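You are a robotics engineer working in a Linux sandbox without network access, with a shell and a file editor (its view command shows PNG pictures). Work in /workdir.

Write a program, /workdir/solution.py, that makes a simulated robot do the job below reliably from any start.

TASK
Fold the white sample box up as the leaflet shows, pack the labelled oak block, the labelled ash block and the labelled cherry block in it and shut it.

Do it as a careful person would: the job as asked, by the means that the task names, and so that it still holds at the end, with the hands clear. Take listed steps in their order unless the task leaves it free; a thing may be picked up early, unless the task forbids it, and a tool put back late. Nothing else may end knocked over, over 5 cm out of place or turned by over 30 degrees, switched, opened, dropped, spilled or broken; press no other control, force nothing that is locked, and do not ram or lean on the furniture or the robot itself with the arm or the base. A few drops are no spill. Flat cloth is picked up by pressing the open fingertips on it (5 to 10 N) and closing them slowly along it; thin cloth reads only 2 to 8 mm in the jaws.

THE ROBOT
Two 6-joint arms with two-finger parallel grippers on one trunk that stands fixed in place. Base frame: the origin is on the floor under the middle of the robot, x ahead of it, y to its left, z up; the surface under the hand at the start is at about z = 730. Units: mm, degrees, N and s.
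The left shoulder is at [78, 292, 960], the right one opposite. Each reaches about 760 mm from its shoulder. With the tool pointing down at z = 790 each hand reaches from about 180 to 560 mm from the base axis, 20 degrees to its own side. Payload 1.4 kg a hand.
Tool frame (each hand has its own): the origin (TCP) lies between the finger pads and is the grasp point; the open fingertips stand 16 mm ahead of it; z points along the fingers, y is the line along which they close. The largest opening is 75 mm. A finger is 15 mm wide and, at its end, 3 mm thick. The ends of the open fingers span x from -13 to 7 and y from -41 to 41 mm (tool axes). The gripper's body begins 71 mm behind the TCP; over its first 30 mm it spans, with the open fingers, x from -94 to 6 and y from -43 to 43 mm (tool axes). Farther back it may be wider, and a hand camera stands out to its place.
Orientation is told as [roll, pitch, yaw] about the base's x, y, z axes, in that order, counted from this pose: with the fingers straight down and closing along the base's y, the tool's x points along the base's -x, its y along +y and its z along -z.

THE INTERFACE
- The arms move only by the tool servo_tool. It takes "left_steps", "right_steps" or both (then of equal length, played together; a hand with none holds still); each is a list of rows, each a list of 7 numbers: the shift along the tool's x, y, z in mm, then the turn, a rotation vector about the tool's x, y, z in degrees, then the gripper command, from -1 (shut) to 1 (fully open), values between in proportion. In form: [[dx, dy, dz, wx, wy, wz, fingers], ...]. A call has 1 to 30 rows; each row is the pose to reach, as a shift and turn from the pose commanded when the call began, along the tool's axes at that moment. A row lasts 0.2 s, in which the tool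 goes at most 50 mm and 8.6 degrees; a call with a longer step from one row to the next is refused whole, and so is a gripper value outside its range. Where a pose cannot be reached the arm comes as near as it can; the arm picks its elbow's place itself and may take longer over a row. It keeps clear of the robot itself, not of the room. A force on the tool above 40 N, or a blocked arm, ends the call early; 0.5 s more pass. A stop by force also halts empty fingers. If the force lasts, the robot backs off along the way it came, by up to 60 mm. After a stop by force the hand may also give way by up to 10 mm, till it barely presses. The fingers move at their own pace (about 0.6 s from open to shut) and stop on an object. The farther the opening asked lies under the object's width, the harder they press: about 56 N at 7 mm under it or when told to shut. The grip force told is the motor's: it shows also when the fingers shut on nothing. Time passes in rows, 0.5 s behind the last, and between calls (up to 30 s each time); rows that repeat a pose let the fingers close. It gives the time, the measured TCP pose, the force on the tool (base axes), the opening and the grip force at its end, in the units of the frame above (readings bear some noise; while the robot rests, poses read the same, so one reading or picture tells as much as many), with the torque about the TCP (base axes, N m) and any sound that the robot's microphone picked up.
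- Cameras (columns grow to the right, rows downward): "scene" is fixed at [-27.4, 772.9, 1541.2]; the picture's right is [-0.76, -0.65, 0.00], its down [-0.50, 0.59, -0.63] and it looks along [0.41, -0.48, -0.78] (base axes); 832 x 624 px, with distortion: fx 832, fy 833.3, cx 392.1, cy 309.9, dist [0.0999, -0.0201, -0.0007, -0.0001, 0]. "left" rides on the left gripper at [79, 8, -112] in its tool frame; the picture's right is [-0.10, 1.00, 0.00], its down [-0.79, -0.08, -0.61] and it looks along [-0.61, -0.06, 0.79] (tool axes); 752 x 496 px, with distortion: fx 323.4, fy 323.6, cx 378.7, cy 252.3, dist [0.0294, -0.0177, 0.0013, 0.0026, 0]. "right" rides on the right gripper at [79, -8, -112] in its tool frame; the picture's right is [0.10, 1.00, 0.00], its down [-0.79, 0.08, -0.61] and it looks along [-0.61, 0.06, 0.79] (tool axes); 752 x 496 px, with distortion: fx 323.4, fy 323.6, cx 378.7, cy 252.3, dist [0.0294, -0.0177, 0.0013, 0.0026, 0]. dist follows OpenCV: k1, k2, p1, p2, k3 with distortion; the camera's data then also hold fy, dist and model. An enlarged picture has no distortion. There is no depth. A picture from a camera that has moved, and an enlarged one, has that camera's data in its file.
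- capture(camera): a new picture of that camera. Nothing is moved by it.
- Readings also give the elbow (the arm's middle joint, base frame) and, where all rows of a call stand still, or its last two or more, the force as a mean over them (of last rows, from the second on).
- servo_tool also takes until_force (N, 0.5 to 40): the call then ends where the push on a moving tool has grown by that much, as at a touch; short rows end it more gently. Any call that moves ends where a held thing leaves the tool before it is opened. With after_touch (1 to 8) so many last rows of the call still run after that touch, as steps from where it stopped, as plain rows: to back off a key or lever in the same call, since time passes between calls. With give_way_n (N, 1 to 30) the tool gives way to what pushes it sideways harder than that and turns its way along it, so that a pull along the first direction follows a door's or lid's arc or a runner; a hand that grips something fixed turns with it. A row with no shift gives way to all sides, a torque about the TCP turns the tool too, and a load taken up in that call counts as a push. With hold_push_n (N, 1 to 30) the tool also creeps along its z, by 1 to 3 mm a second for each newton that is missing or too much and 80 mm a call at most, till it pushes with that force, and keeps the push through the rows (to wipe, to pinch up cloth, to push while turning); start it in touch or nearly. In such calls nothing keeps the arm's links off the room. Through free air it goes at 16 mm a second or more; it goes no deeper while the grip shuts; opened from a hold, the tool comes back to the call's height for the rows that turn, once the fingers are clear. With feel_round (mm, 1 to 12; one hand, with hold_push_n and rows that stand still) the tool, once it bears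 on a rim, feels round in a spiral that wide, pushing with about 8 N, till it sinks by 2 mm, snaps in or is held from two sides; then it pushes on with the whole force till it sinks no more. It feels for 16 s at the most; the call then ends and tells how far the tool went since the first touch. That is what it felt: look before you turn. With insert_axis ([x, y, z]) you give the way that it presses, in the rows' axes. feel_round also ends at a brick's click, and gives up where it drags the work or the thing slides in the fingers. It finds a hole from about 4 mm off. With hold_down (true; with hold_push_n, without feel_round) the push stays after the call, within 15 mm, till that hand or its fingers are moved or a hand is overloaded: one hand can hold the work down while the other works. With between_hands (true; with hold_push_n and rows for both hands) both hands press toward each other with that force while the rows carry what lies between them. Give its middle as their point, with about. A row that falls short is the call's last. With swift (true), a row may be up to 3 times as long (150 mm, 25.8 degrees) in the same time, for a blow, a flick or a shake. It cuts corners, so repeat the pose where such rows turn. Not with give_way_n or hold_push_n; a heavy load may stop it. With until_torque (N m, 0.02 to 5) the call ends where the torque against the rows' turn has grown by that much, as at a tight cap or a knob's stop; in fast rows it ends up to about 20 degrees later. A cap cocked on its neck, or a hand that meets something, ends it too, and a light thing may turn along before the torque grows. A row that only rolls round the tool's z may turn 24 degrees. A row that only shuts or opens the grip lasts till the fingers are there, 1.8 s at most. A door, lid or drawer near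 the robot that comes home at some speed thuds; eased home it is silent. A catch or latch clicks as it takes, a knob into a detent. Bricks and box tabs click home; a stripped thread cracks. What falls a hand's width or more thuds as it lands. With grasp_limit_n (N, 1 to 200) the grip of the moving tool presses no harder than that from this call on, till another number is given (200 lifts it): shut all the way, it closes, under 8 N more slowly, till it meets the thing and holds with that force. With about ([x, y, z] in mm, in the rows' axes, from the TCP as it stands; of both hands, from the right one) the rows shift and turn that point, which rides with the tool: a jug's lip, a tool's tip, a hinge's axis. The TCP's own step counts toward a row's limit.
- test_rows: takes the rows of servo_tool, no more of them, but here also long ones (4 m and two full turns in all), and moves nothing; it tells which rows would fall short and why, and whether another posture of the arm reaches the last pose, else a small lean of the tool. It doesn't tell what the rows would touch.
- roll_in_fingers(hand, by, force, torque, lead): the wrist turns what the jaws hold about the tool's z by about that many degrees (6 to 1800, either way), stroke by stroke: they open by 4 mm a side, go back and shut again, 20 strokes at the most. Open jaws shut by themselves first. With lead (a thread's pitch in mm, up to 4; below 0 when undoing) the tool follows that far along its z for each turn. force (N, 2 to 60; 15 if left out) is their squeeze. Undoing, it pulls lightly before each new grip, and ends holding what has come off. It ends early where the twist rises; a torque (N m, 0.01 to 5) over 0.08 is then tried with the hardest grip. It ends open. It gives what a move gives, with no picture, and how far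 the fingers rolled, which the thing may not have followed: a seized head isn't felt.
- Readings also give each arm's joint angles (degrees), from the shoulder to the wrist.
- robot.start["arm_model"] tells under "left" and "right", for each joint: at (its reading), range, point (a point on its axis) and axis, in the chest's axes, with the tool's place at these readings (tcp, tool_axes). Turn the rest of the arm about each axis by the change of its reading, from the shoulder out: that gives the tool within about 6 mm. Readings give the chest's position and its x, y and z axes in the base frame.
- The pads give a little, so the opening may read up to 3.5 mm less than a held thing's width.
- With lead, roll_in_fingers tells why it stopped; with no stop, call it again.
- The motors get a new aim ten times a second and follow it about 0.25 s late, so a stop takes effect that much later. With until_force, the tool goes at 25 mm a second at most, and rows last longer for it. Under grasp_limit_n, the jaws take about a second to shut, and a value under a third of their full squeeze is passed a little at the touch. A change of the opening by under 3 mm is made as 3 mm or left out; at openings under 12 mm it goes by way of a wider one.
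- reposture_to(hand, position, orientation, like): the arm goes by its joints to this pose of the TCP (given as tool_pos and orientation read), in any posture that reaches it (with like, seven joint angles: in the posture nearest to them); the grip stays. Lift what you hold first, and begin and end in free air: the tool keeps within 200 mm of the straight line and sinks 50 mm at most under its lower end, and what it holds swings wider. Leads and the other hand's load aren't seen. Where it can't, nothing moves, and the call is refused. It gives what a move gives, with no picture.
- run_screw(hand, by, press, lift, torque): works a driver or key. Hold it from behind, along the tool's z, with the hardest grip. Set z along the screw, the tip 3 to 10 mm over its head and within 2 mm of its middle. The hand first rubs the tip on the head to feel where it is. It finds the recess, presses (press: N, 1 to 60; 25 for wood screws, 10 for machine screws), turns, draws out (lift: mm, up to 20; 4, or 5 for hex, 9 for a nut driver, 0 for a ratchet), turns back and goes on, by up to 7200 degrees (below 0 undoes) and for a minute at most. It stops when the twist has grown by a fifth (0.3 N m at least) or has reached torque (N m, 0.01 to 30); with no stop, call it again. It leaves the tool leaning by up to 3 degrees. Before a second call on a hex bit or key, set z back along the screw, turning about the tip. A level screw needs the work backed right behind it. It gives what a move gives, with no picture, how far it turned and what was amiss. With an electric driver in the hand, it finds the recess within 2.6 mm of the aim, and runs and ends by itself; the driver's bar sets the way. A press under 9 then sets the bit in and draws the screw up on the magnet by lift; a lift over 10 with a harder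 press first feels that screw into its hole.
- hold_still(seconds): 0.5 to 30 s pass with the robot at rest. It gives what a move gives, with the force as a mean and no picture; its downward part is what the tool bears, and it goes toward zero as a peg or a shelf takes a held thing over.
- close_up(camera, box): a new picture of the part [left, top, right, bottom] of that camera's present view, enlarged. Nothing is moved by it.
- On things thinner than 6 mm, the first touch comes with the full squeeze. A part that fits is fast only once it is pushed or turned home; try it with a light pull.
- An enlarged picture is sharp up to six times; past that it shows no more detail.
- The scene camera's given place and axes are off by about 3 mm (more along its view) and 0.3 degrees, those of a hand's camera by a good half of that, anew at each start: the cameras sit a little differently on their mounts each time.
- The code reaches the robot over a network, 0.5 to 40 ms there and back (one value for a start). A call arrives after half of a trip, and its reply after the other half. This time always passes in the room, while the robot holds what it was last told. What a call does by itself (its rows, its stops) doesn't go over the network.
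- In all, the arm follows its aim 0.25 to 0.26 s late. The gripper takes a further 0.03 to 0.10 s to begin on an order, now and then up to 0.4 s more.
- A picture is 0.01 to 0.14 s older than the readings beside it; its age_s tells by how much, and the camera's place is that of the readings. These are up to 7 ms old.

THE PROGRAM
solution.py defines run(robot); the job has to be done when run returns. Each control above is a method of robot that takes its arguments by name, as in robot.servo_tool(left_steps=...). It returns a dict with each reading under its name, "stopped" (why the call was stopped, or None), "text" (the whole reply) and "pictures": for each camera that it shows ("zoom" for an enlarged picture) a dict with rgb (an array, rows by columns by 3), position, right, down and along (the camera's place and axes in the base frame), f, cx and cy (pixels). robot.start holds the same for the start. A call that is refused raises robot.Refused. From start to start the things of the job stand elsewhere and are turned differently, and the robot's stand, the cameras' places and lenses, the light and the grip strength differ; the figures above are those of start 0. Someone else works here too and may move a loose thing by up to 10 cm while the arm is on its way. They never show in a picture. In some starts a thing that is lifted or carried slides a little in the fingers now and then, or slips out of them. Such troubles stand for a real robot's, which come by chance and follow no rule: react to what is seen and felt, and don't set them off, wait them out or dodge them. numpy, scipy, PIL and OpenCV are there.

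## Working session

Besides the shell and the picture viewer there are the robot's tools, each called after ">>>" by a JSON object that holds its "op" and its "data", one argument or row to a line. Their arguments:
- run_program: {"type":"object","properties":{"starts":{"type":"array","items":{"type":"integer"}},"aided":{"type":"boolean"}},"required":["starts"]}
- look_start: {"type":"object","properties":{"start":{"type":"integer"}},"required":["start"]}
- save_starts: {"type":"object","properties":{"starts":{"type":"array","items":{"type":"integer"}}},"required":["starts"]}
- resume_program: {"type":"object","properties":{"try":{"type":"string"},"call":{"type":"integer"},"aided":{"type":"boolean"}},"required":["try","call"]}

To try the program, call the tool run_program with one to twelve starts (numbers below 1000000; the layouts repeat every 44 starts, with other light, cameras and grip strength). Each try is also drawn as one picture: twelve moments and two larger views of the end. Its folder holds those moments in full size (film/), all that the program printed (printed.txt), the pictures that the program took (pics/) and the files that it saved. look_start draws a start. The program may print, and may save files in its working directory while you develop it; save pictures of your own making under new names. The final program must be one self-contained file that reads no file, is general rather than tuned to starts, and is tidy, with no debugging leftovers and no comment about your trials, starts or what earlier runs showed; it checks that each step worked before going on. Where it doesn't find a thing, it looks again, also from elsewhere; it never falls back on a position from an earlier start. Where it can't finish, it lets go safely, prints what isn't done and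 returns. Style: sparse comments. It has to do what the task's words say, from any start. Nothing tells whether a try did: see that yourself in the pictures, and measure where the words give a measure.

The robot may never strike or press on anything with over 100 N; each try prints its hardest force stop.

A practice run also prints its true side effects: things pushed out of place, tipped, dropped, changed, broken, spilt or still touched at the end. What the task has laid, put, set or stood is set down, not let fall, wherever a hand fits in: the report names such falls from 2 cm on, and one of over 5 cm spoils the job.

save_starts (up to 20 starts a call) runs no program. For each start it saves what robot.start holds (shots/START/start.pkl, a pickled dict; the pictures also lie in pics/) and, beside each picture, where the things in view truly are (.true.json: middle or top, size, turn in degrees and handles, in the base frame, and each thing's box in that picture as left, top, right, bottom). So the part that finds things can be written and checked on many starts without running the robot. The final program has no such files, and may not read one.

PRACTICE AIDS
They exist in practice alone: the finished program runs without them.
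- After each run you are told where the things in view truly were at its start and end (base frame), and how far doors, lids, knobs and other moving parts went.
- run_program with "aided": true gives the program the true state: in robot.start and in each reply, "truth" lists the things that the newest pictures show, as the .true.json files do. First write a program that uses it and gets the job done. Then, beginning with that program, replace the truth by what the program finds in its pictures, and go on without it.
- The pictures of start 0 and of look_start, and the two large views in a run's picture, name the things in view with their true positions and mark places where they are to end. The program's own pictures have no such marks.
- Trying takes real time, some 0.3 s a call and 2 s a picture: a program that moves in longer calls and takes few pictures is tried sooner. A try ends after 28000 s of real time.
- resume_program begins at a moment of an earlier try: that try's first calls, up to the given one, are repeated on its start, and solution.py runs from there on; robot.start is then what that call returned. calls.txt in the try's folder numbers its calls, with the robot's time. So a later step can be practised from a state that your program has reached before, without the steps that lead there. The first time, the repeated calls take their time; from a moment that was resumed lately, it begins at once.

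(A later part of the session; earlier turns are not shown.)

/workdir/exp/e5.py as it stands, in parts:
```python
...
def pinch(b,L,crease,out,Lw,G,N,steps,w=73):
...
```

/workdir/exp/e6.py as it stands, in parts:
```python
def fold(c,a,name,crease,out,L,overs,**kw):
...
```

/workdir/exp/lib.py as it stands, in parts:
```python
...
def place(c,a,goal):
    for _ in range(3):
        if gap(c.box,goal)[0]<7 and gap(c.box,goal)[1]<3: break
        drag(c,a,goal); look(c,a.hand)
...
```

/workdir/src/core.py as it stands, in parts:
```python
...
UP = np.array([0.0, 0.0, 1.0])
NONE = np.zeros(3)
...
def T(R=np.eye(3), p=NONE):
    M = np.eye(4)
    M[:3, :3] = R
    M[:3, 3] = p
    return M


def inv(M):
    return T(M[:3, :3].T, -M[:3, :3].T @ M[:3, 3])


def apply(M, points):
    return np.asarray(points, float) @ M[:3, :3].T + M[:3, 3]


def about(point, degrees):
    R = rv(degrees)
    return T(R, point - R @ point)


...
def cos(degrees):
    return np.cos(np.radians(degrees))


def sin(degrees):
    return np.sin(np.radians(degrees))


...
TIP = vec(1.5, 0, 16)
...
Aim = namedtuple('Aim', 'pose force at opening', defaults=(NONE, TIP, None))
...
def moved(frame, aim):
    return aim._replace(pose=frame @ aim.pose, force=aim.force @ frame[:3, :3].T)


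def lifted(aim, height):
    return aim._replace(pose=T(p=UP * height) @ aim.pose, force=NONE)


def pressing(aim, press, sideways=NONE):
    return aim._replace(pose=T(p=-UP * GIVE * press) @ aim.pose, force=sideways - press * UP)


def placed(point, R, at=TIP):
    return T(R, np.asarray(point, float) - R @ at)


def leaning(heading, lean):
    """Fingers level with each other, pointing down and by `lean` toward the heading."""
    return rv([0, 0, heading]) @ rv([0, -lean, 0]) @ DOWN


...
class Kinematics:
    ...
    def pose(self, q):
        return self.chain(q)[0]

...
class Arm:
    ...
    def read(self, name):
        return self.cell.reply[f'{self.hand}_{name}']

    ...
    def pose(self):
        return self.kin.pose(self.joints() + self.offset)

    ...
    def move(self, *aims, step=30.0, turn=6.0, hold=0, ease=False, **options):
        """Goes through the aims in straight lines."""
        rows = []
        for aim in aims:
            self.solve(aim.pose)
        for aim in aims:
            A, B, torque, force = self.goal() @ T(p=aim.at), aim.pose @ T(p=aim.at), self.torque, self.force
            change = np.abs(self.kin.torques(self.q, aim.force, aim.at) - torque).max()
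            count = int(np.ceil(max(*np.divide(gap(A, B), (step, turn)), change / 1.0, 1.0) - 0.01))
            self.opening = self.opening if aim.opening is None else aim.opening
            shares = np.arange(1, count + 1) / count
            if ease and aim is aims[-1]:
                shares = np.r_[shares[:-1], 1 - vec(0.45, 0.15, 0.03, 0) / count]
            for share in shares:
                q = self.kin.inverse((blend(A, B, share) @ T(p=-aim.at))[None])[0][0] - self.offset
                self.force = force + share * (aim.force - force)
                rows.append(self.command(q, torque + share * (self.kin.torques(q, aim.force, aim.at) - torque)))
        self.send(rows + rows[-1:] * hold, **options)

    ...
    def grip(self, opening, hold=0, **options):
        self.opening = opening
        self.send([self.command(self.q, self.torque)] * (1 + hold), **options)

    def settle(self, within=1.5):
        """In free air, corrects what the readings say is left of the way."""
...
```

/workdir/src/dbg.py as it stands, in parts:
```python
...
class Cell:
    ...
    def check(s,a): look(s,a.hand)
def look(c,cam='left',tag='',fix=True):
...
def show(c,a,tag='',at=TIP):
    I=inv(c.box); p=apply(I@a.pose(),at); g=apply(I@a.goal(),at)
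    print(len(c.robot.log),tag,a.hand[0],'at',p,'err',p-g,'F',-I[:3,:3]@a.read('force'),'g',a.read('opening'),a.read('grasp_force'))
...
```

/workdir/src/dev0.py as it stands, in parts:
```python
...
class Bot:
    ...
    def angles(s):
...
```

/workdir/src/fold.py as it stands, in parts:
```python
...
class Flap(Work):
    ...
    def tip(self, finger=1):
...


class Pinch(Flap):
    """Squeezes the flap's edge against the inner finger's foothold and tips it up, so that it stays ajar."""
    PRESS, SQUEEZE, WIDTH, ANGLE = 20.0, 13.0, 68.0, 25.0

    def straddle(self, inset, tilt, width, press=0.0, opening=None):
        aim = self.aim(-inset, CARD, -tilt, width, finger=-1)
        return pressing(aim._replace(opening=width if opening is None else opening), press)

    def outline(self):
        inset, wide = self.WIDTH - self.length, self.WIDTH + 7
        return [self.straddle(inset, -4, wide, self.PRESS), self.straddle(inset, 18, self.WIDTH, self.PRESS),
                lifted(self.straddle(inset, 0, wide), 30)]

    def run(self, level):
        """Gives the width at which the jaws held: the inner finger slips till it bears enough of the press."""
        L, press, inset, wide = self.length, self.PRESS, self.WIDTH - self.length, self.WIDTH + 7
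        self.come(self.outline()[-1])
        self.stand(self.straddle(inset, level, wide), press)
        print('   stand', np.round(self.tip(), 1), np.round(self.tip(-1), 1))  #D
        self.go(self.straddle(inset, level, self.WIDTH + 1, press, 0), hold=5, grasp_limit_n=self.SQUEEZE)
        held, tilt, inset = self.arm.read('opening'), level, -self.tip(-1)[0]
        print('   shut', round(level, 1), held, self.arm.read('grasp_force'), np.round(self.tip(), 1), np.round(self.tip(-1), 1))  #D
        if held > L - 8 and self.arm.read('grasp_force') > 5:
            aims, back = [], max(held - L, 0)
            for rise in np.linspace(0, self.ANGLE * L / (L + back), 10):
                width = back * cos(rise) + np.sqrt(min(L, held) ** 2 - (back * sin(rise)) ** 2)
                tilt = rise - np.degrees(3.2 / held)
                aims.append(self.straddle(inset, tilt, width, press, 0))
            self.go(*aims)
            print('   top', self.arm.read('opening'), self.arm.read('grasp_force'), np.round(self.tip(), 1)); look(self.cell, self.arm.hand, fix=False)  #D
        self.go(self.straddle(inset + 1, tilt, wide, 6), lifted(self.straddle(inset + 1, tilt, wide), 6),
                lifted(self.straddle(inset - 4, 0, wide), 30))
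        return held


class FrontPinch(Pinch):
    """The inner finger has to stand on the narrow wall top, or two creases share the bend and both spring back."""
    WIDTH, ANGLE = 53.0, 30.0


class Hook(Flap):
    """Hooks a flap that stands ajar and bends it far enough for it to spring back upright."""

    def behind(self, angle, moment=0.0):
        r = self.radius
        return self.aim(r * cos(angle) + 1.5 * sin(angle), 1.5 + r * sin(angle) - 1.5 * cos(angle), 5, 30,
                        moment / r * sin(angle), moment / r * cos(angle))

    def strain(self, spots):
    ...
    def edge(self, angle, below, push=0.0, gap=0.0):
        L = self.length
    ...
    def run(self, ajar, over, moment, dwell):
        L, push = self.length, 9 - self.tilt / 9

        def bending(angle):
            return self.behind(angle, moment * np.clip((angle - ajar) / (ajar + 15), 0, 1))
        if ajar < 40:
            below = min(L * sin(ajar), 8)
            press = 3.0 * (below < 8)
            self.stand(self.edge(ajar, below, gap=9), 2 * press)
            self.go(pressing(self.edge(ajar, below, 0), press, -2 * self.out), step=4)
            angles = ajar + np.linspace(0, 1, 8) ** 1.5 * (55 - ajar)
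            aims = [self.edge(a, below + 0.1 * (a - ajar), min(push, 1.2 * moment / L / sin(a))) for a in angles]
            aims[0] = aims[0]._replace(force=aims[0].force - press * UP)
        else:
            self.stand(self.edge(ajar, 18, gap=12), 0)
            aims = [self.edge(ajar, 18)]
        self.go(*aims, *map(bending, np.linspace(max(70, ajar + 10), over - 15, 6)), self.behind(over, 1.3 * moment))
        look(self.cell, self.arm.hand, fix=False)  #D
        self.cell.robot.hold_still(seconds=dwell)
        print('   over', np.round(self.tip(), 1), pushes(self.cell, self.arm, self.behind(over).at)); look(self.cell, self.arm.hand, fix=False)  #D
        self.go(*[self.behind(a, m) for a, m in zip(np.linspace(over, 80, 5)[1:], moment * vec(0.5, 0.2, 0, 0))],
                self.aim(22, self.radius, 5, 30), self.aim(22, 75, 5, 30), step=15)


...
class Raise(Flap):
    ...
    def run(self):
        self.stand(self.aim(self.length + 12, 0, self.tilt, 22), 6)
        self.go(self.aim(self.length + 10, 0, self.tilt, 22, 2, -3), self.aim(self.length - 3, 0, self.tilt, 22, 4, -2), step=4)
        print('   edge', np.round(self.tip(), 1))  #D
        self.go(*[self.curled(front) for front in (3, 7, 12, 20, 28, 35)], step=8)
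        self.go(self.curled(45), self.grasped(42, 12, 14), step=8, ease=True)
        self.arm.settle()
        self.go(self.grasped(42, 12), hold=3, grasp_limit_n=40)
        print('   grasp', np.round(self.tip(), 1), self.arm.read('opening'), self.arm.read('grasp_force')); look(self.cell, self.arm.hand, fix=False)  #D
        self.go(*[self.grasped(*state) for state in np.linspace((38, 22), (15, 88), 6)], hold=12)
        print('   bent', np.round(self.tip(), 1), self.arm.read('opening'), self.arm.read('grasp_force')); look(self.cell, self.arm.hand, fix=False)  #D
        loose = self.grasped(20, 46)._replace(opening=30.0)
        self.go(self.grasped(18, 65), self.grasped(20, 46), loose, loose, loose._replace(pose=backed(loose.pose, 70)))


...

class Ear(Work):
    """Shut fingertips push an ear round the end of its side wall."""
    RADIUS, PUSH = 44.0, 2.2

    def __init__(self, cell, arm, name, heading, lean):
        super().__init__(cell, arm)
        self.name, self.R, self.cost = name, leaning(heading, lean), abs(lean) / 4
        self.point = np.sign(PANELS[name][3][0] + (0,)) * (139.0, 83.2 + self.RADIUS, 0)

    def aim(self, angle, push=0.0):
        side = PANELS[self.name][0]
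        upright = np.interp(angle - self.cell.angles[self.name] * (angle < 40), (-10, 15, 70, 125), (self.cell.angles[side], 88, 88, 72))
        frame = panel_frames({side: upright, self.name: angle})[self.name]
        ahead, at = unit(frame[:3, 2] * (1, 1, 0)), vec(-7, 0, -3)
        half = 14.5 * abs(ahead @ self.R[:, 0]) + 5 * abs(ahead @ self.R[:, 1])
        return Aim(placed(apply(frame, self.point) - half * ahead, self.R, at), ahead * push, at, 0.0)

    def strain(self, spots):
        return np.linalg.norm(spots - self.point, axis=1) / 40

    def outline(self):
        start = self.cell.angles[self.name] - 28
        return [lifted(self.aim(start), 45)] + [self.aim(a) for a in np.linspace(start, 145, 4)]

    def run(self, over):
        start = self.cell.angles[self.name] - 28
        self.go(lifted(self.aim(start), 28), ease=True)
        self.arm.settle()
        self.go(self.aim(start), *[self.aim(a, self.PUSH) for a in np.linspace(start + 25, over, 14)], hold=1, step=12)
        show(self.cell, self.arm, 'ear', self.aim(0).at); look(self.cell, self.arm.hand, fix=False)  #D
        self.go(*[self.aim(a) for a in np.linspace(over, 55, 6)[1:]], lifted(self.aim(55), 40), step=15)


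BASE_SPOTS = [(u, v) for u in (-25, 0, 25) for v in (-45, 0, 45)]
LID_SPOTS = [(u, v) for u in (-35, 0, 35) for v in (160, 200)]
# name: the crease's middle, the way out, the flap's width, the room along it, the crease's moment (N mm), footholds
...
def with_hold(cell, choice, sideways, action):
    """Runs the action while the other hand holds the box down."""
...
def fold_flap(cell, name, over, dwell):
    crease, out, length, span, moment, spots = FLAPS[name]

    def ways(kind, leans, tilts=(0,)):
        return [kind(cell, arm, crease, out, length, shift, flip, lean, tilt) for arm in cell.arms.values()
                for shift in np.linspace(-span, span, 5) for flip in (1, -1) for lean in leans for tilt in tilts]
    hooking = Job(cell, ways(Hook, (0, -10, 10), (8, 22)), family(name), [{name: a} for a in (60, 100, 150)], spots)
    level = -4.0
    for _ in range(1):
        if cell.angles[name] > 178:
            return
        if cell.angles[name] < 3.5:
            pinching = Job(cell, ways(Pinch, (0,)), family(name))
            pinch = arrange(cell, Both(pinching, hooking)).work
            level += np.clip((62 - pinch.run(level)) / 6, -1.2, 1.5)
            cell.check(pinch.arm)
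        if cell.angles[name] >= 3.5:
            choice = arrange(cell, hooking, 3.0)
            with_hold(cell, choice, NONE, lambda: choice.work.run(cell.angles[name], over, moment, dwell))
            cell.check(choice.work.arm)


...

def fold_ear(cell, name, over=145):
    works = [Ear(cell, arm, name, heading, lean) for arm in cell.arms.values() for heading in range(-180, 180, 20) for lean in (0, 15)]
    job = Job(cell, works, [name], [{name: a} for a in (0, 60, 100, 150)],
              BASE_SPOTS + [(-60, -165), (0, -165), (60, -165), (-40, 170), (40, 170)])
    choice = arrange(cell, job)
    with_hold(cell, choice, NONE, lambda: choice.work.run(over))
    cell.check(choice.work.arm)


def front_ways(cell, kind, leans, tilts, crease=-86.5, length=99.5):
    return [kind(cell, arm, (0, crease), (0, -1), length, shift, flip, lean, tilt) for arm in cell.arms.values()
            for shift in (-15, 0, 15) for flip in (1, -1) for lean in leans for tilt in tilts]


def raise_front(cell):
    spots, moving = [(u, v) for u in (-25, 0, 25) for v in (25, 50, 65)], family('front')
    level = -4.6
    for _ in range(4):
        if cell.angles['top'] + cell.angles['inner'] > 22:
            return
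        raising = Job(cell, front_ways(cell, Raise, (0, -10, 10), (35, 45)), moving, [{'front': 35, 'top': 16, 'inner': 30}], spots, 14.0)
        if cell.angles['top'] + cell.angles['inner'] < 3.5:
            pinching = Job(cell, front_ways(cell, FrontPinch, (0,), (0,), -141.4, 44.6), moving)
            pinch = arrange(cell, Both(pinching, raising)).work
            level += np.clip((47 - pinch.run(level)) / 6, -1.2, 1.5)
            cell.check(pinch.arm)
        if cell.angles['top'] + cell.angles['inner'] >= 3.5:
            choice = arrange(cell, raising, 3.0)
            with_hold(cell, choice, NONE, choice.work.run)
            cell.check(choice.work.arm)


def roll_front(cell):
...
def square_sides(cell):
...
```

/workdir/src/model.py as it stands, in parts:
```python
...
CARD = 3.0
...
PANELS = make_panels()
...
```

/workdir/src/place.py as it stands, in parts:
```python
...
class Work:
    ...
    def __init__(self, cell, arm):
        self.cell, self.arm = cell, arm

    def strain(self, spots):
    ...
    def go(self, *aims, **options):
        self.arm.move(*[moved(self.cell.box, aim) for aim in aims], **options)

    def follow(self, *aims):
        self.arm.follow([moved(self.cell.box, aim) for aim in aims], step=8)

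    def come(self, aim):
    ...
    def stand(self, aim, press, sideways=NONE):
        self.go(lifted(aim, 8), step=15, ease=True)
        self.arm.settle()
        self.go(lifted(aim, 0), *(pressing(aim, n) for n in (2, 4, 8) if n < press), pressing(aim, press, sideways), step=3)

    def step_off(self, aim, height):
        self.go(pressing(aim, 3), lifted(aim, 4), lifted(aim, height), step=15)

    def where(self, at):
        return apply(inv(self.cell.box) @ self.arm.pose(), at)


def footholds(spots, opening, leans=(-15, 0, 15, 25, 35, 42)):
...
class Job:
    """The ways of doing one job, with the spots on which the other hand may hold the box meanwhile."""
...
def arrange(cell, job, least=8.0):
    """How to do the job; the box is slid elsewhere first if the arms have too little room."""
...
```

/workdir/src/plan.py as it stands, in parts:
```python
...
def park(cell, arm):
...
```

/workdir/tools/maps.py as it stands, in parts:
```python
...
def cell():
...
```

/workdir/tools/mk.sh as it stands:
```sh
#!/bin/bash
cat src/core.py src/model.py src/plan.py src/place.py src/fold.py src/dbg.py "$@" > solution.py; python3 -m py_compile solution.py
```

View /workdir/view/a.jpg

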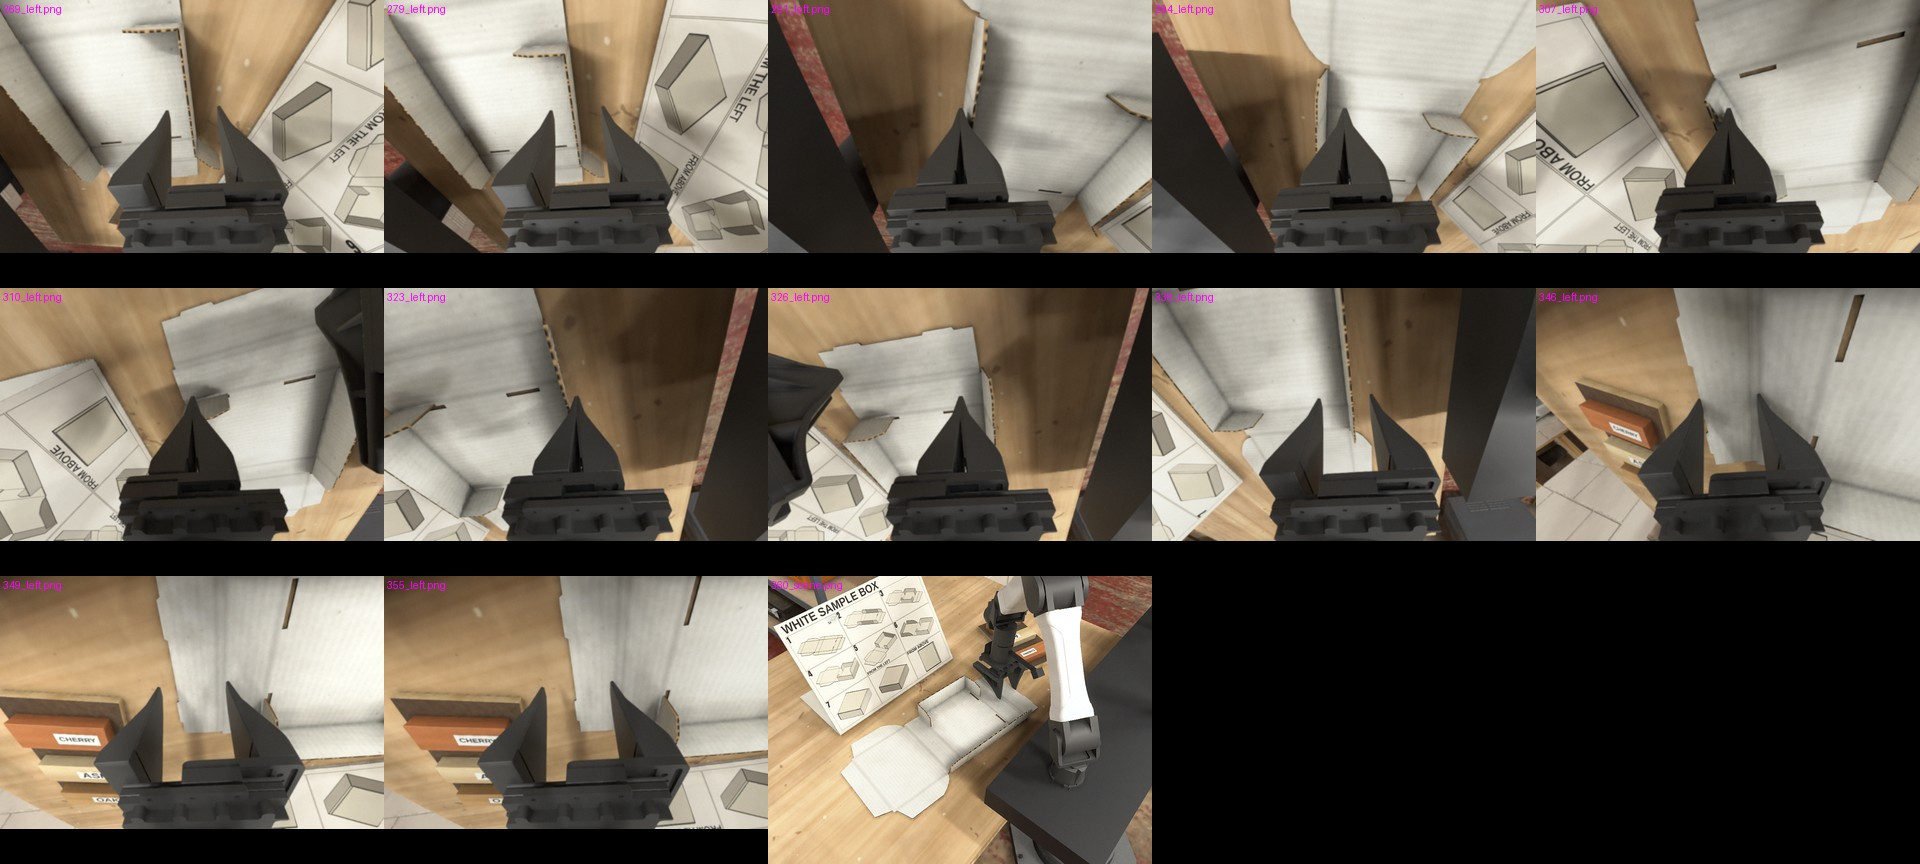

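```bash
cd /workdir
python3 - <<'E'
s=open('src/place.py').read()
s=s.replace("        self.cell, self.arm = cell, arm\n","        self.cell, self.arm, self.fix = cell, arm, np.eye(4)\n",1)
s=s.replace("self.arm.move(*[moved(self.cell.box, aim) for aim in aims], **options)","self.arm.move(*[moved(self.cell.box @ self.fix, aim) for aim in aims], **options)")
s=s.replace("self.arm.follow([moved(self.cell.box, aim)","self.arm.follow([moved(self.cell.box @ self.fix, aim)")
s=s.replace("""        self.go(lifted(aim, 0), *(pressing(aim, n) for n in (2, 4, 8) if n < press), pressing(aim, press, sideways), step=3)
""","""        self.go(lifted(aim, 0), *(pressing(aim, n) for n in (2, 4, 8) if n < press), pressing(aim, press, sideways), step=3)

    def touch(self, aim, press=7.0):
        \"\"\"Stands on the aim and takes its height from what is felt.\"\"\"
        self.stand(aim, press)
        error = self.where(aim.at)[2] - apply(pressing(aim, press).pose, aim.at)[2]
        self.fix = T(p=UP * np.clip(error, -5, 5)) @ self.fix
        print('   touch', round(error, 1))  #D
""")
s=s.replace("return apply(inv(self.cell.box) @ self.arm.pose(), at)","return apply(inv(self.cell.box @ self.fix) @ self.arm.pose(), at)")
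open('src/place.py','w').write(s)

s=open('src/core.py').read()
s=s.replace("change / 1.0, 1.0)","change / 0.7, 1.0)")
open('src/core.py','w').write(s)

s=open('src/fold.py').read()
a=s.index('class Pinch'); b=s.index('class Hook')
s=s[:a]+'''class Pinch(Flap):
    """Squeezes the flap's edge against the inner finger's foothold and tips it up, so that it stays ajar."""
    PRESS, SQUEEZE, WIDTH, WIDEST, ANGLE = 19.0, 13.0, 66.0, 75.0, 25.0

    def straddle(self, inset, tilt, width, press=0.0, share=1.0, opening=None):
        """The inner finger stands `inset` behind the crease and bears that share of the press."""
        aim = self.aim(-inset, CARD, -tilt, width, finger=-1)
        at = aim.at * (1, 2 * share - 1, 1)
        return pressing(aim._replace(at=at, opening=width if opening is None else opening), press)

    def outline(self):
        inset, wide = self.WIDTH - self.length, self.WIDTH + 8
        return [lifted(self.straddle(inset, 0, wide), 30), self.straddle(inset, -3, wide, self.PRESS),
                self.straddle(inset, 18, self.WIDTH, self.PRESS)]

    def run(self, share):
        L, press, inset, wide = self.length, self.PRESS, self.WIDTH - self.length, self.WIDTH + 8
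        self.come(self.outline()[0])
        self.touch(self.straddle(inset, -np.degrees(CARD / wide), wide, share=0.5), 12)
        level = np.degrees((self.tip()[1] - self.tip(-1)[1] + CARD) / wide)

        def flat(width, press, opening=None):
            return self.straddle(inset, level - np.degrees(CARD / width), width, press, share, opening)
        print('   level', round(level, 1), np.round(self.tip(), 1), np.round(self.tip(-1), 1))  #D
        self.go(flat(wide, press))
        self.go(flat(self.WIDTH, press, 0), hold=6, grasp_limit_n=self.SQUEEZE)
        print('   shut', self.arm.read('opening'), self.arm.read('grasp_force'), np.round(self.tip(), 1), np.round(self.tip(-1), 1))  #D
        if self.arm.read('opening') > self.WIDEST:
            inset -= self.arm.read('opening') - self.WIDEST + 2
            self.go(flat(self.WIDEST - 2, 7, self.WIDEST - 3), hold=4)
            self.go(flat(self.WIDEST - 2, press, self.WIDEST - 3))
            print('   slid', self.arm.read('opening'), self.arm.read('grasp_force'), np.round(self.tip(), 1), np.round(self.tip(-1), 1))  #D
        held, tilt, inset = self.arm.read('opening'), level, -self.tip(-1)[0]
        if held > L - 4:
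            aims, back = [], max(held - L, 0)
            for rise in np.linspace(0, self.ANGLE * L / (L + back), 10):
                width = back * cos(rise) + np.sqrt(min(L, held) ** 2 - (back * sin(rise)) ** 2)
                tilt = level + rise - np.degrees(CARD / held)
                aims.append(self.straddle(inset, tilt, width, press, min(1, share + rise / 20), 0))
            self.go(*aims, hold=8)
            print('   top', self.arm.read('opening'), self.arm.read('grasp_force'), np.round(self.tip(), 1)); look(self.cell, self.arm.hand, fix=False)  #D
        self.go(self.straddle(inset + 1, tilt, wide, 6), lifted(self.straddle(inset + 1, tilt, wide), 6),
                lifted(self.straddle(inset - 4, 0, wide), 30))


class FrontPinch(Pinch):
    """The inner finger has to stand on the narrow wall top, or two creases share the bend and both spring back."""
    WIDTH, WIDEST, ANGLE = 54.0, 49.0, 28.0


'''+s[b:]
s=s.replace("self.stand(self.edge(ajar, below, gap=9), 2 * press)","(self.touch if press else self.stand)(self.edge(ajar, below, gap=9), 2 * press)")
s=s.replace("self.stand(self.aim(self.length + 12, 0, self.tilt, 22), 6)","self.touch(self.aim(self.length + 12, 0, self.tilt, 22))")
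s=s.replace("            level += np.clip((62 - pinch.run(level)) / 6, -1.2, 1.5)\n","            pinch.run(0.85)\n")
s=s.replace("            level += np.clip((47 - pinch.run(level)) / 6, -1.2, 1.5)\n","            pinch.run(0.85)\n")
s=s.replace("    level = -4.0\n","").replace("    level = -4.6\n","")
a=s.index('class Ear'); b=s.index('BASE_SPOTS =')
s=s[:a]+'''class Ear(Work):
    """Grasps an ear from above and turns it round the end of its side wall."""

    def __init__(self, cell, arm, name, flip, lean):
        super().__init__(cell, arm)
        self.name, self.cost = name, abs(lean) / 3
        self.signs = np.sign(PANELS[name][3][0] + (0,))
        self.R = leaning(90 * flip, lean)

    def aim(self, angle, opening):
        grasp = placed(self.signs * (96.5, 83.2 + 34, 0) + 25 * UP, self.R)
        turn = about(self.signs * (96.5, 83.2, 0), UP * angle * self.signs[0] * self.signs[1])
        return Aim(turn @ grasp, NONE, TIP, opening)

    def strain(self, spots):
        return 400 / np.linalg.norm(spots - self.signs * (96.5, 83.2, 0), axis=1)

    def outline(self):
        start = self.cell.angles[self.name]
        return [lifted(self.aim(start, 40), 45), self.aim(start, 40)] + [self.aim(a, 3) for a in (50, 100, 145)]

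    def run(self, over):
        start = self.cell.angles[self.name]
        self.go(lifted(self.aim(start, 40), 32), ease=True)
        self.arm.settle()
        self.go(self.aim(start, 40), step=12, ease=True)
        self.arm.grip(1.0, grasp_limit_n=35)
        print('   grasp', self.arm.read('opening'), self.arm.read('grasp_force'))  #D
        self.go(*[self.aim(a, 1.0) for a in np.linspace(start, over, 12)[1:]], hold=10, turn=8)
        show(self.cell, self.arm, 'ear'); look(self.cell, self.arm.hand, fix=False)  #D
        self.go(*[self.aim(a, 1.0) for a in np.linspace(over, 88, 5)[1:]], turn=8)
        self.go(self.aim(88, 24), self.aim(88, 24), lifted(self.aim(88, 24), 50), step=15)


'''+s[b:]
a=s.index('def fold_ear'); b=s.index('def front_ways')
s=s[:a]+'''def fold_ear(cell, name, over=145):
    works = [Ear(cell, arm, name, flip, lean) for arm in cell.arms.values() for flip in (1, -1) for lean in (0, -12, 12, 24)]
    job = Job(cell, works, [name, PANELS[name][0]], [{name: a} for a in (0, 60, 100, 150)],
              BASE_SPOTS + [(-60, -165), (0, -165), (60, -165), (-40, 170), (40, 170)], 12.0)
    choice = arrange(cell, job)
    with_hold(cell, choice, NONE, lambda: choice.work.run(over))
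    cell.check(choice.work.arm)


'''+s[b:]
open('src/fold.py','w').write(s)
E
cat > exp/e18.py <<'E'
RESUME=('041_start0',290)
def main(c):
    for name in ('back ear-','front ear-'): fold_ear(c,name)
    square_sides(c)
    raise_front(c)
    roll_front(c)
    for a in c.arms.values(): park(c,a)
    look(c,((0,-30,20),170))
E
tools/mk.sh exp/e18.py;  python3 tools/fake.py 2>&1 | grep -v '^[0-9]* *$' | grep -v follow| cut -c1-150
```

```text
score 26 Ear left   [-0. -1.  0.] hold [   0. -165.    3.] [ 0.  0. -1.] -12.0
   grasp 0.9999999999999981 0.1
299 ear l at [-77.   55.4  25. ] err [0. 0. 0.] F [ 0.6  0.1 -0.7] g 0.9999999999999981 0.1
   searched 59 17 (array([405., 250.]), 9)
   carry left 0.9999999999999981 0.1
score 17 Ear left   [-0.   0.9 -0.4] hold [  60. -165.    3.] [ 0.3  0.5 -0.8] -12.0
   grasp 0.9999999999999981 0.1
322 ear l at [-77.  -55.4  25. ] err [0. 0. 0.] F [ 0.6 -0.1 -0.7] g 0.9999999999999981 0.1
   searched 57 13 (array([360., 250.]), -9)
   carry left 0.9999999999999981 0.1
score 13 FrontPinch left [   0.  -141.4    0. ] 0 [-1.  0.  0.]
   touch 0.0
   level 0.0 [52.5 -1.9] [-9.4  1.1]
   shut 0.0 0.1 [17.6 -1.5] [17.6 -1.5]
score 13 Raise right [  0.  -86.5   0. ] 35 [1.  0.  0.2] hold [ 0. 50.  3.] [ 0.  0. -1.] -14.0
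   touch 0.0
   edge [96.5  0. ]
   grasp [38.1 36.8] 0.0 0.0
   bent [45.7 17.7] 0.0 0.0
   searched 2 26 (array([360., 200.]), -9)
   carry left 0.9999999999999981 0.1
score 26 Roll right [-15.  -86.5   0. ] 8 [-1.  0.  0.] hold [-25.  65.   3.] [ 0.  0. -1.] -18.0
   shut [-3.5 14.9] 0.0 0.0
calls 91 time 198 cpu 14.7
```

```bash
cd /workdir && wc -l src/*.py && cat exp/e18.py
```

```text
  346 src/core.py
   68 src/dbg.py
   94 src/dev0.py
   39 src/dev1.py
  338 src/fold.py
   99 src/model.py
  237 src/place.py
  129 src/plan.py
 1350 total
RESUME=('041_start0',290)
def main(c):
    for name in ('back ear-','front ear-'): fold_ear(c,name)
    square_sides(c)
    raise_front(c)
    roll_front(c)
    for a in c.arms.values(): park(c,a)
    look(c,((0,-30,20),170))
```

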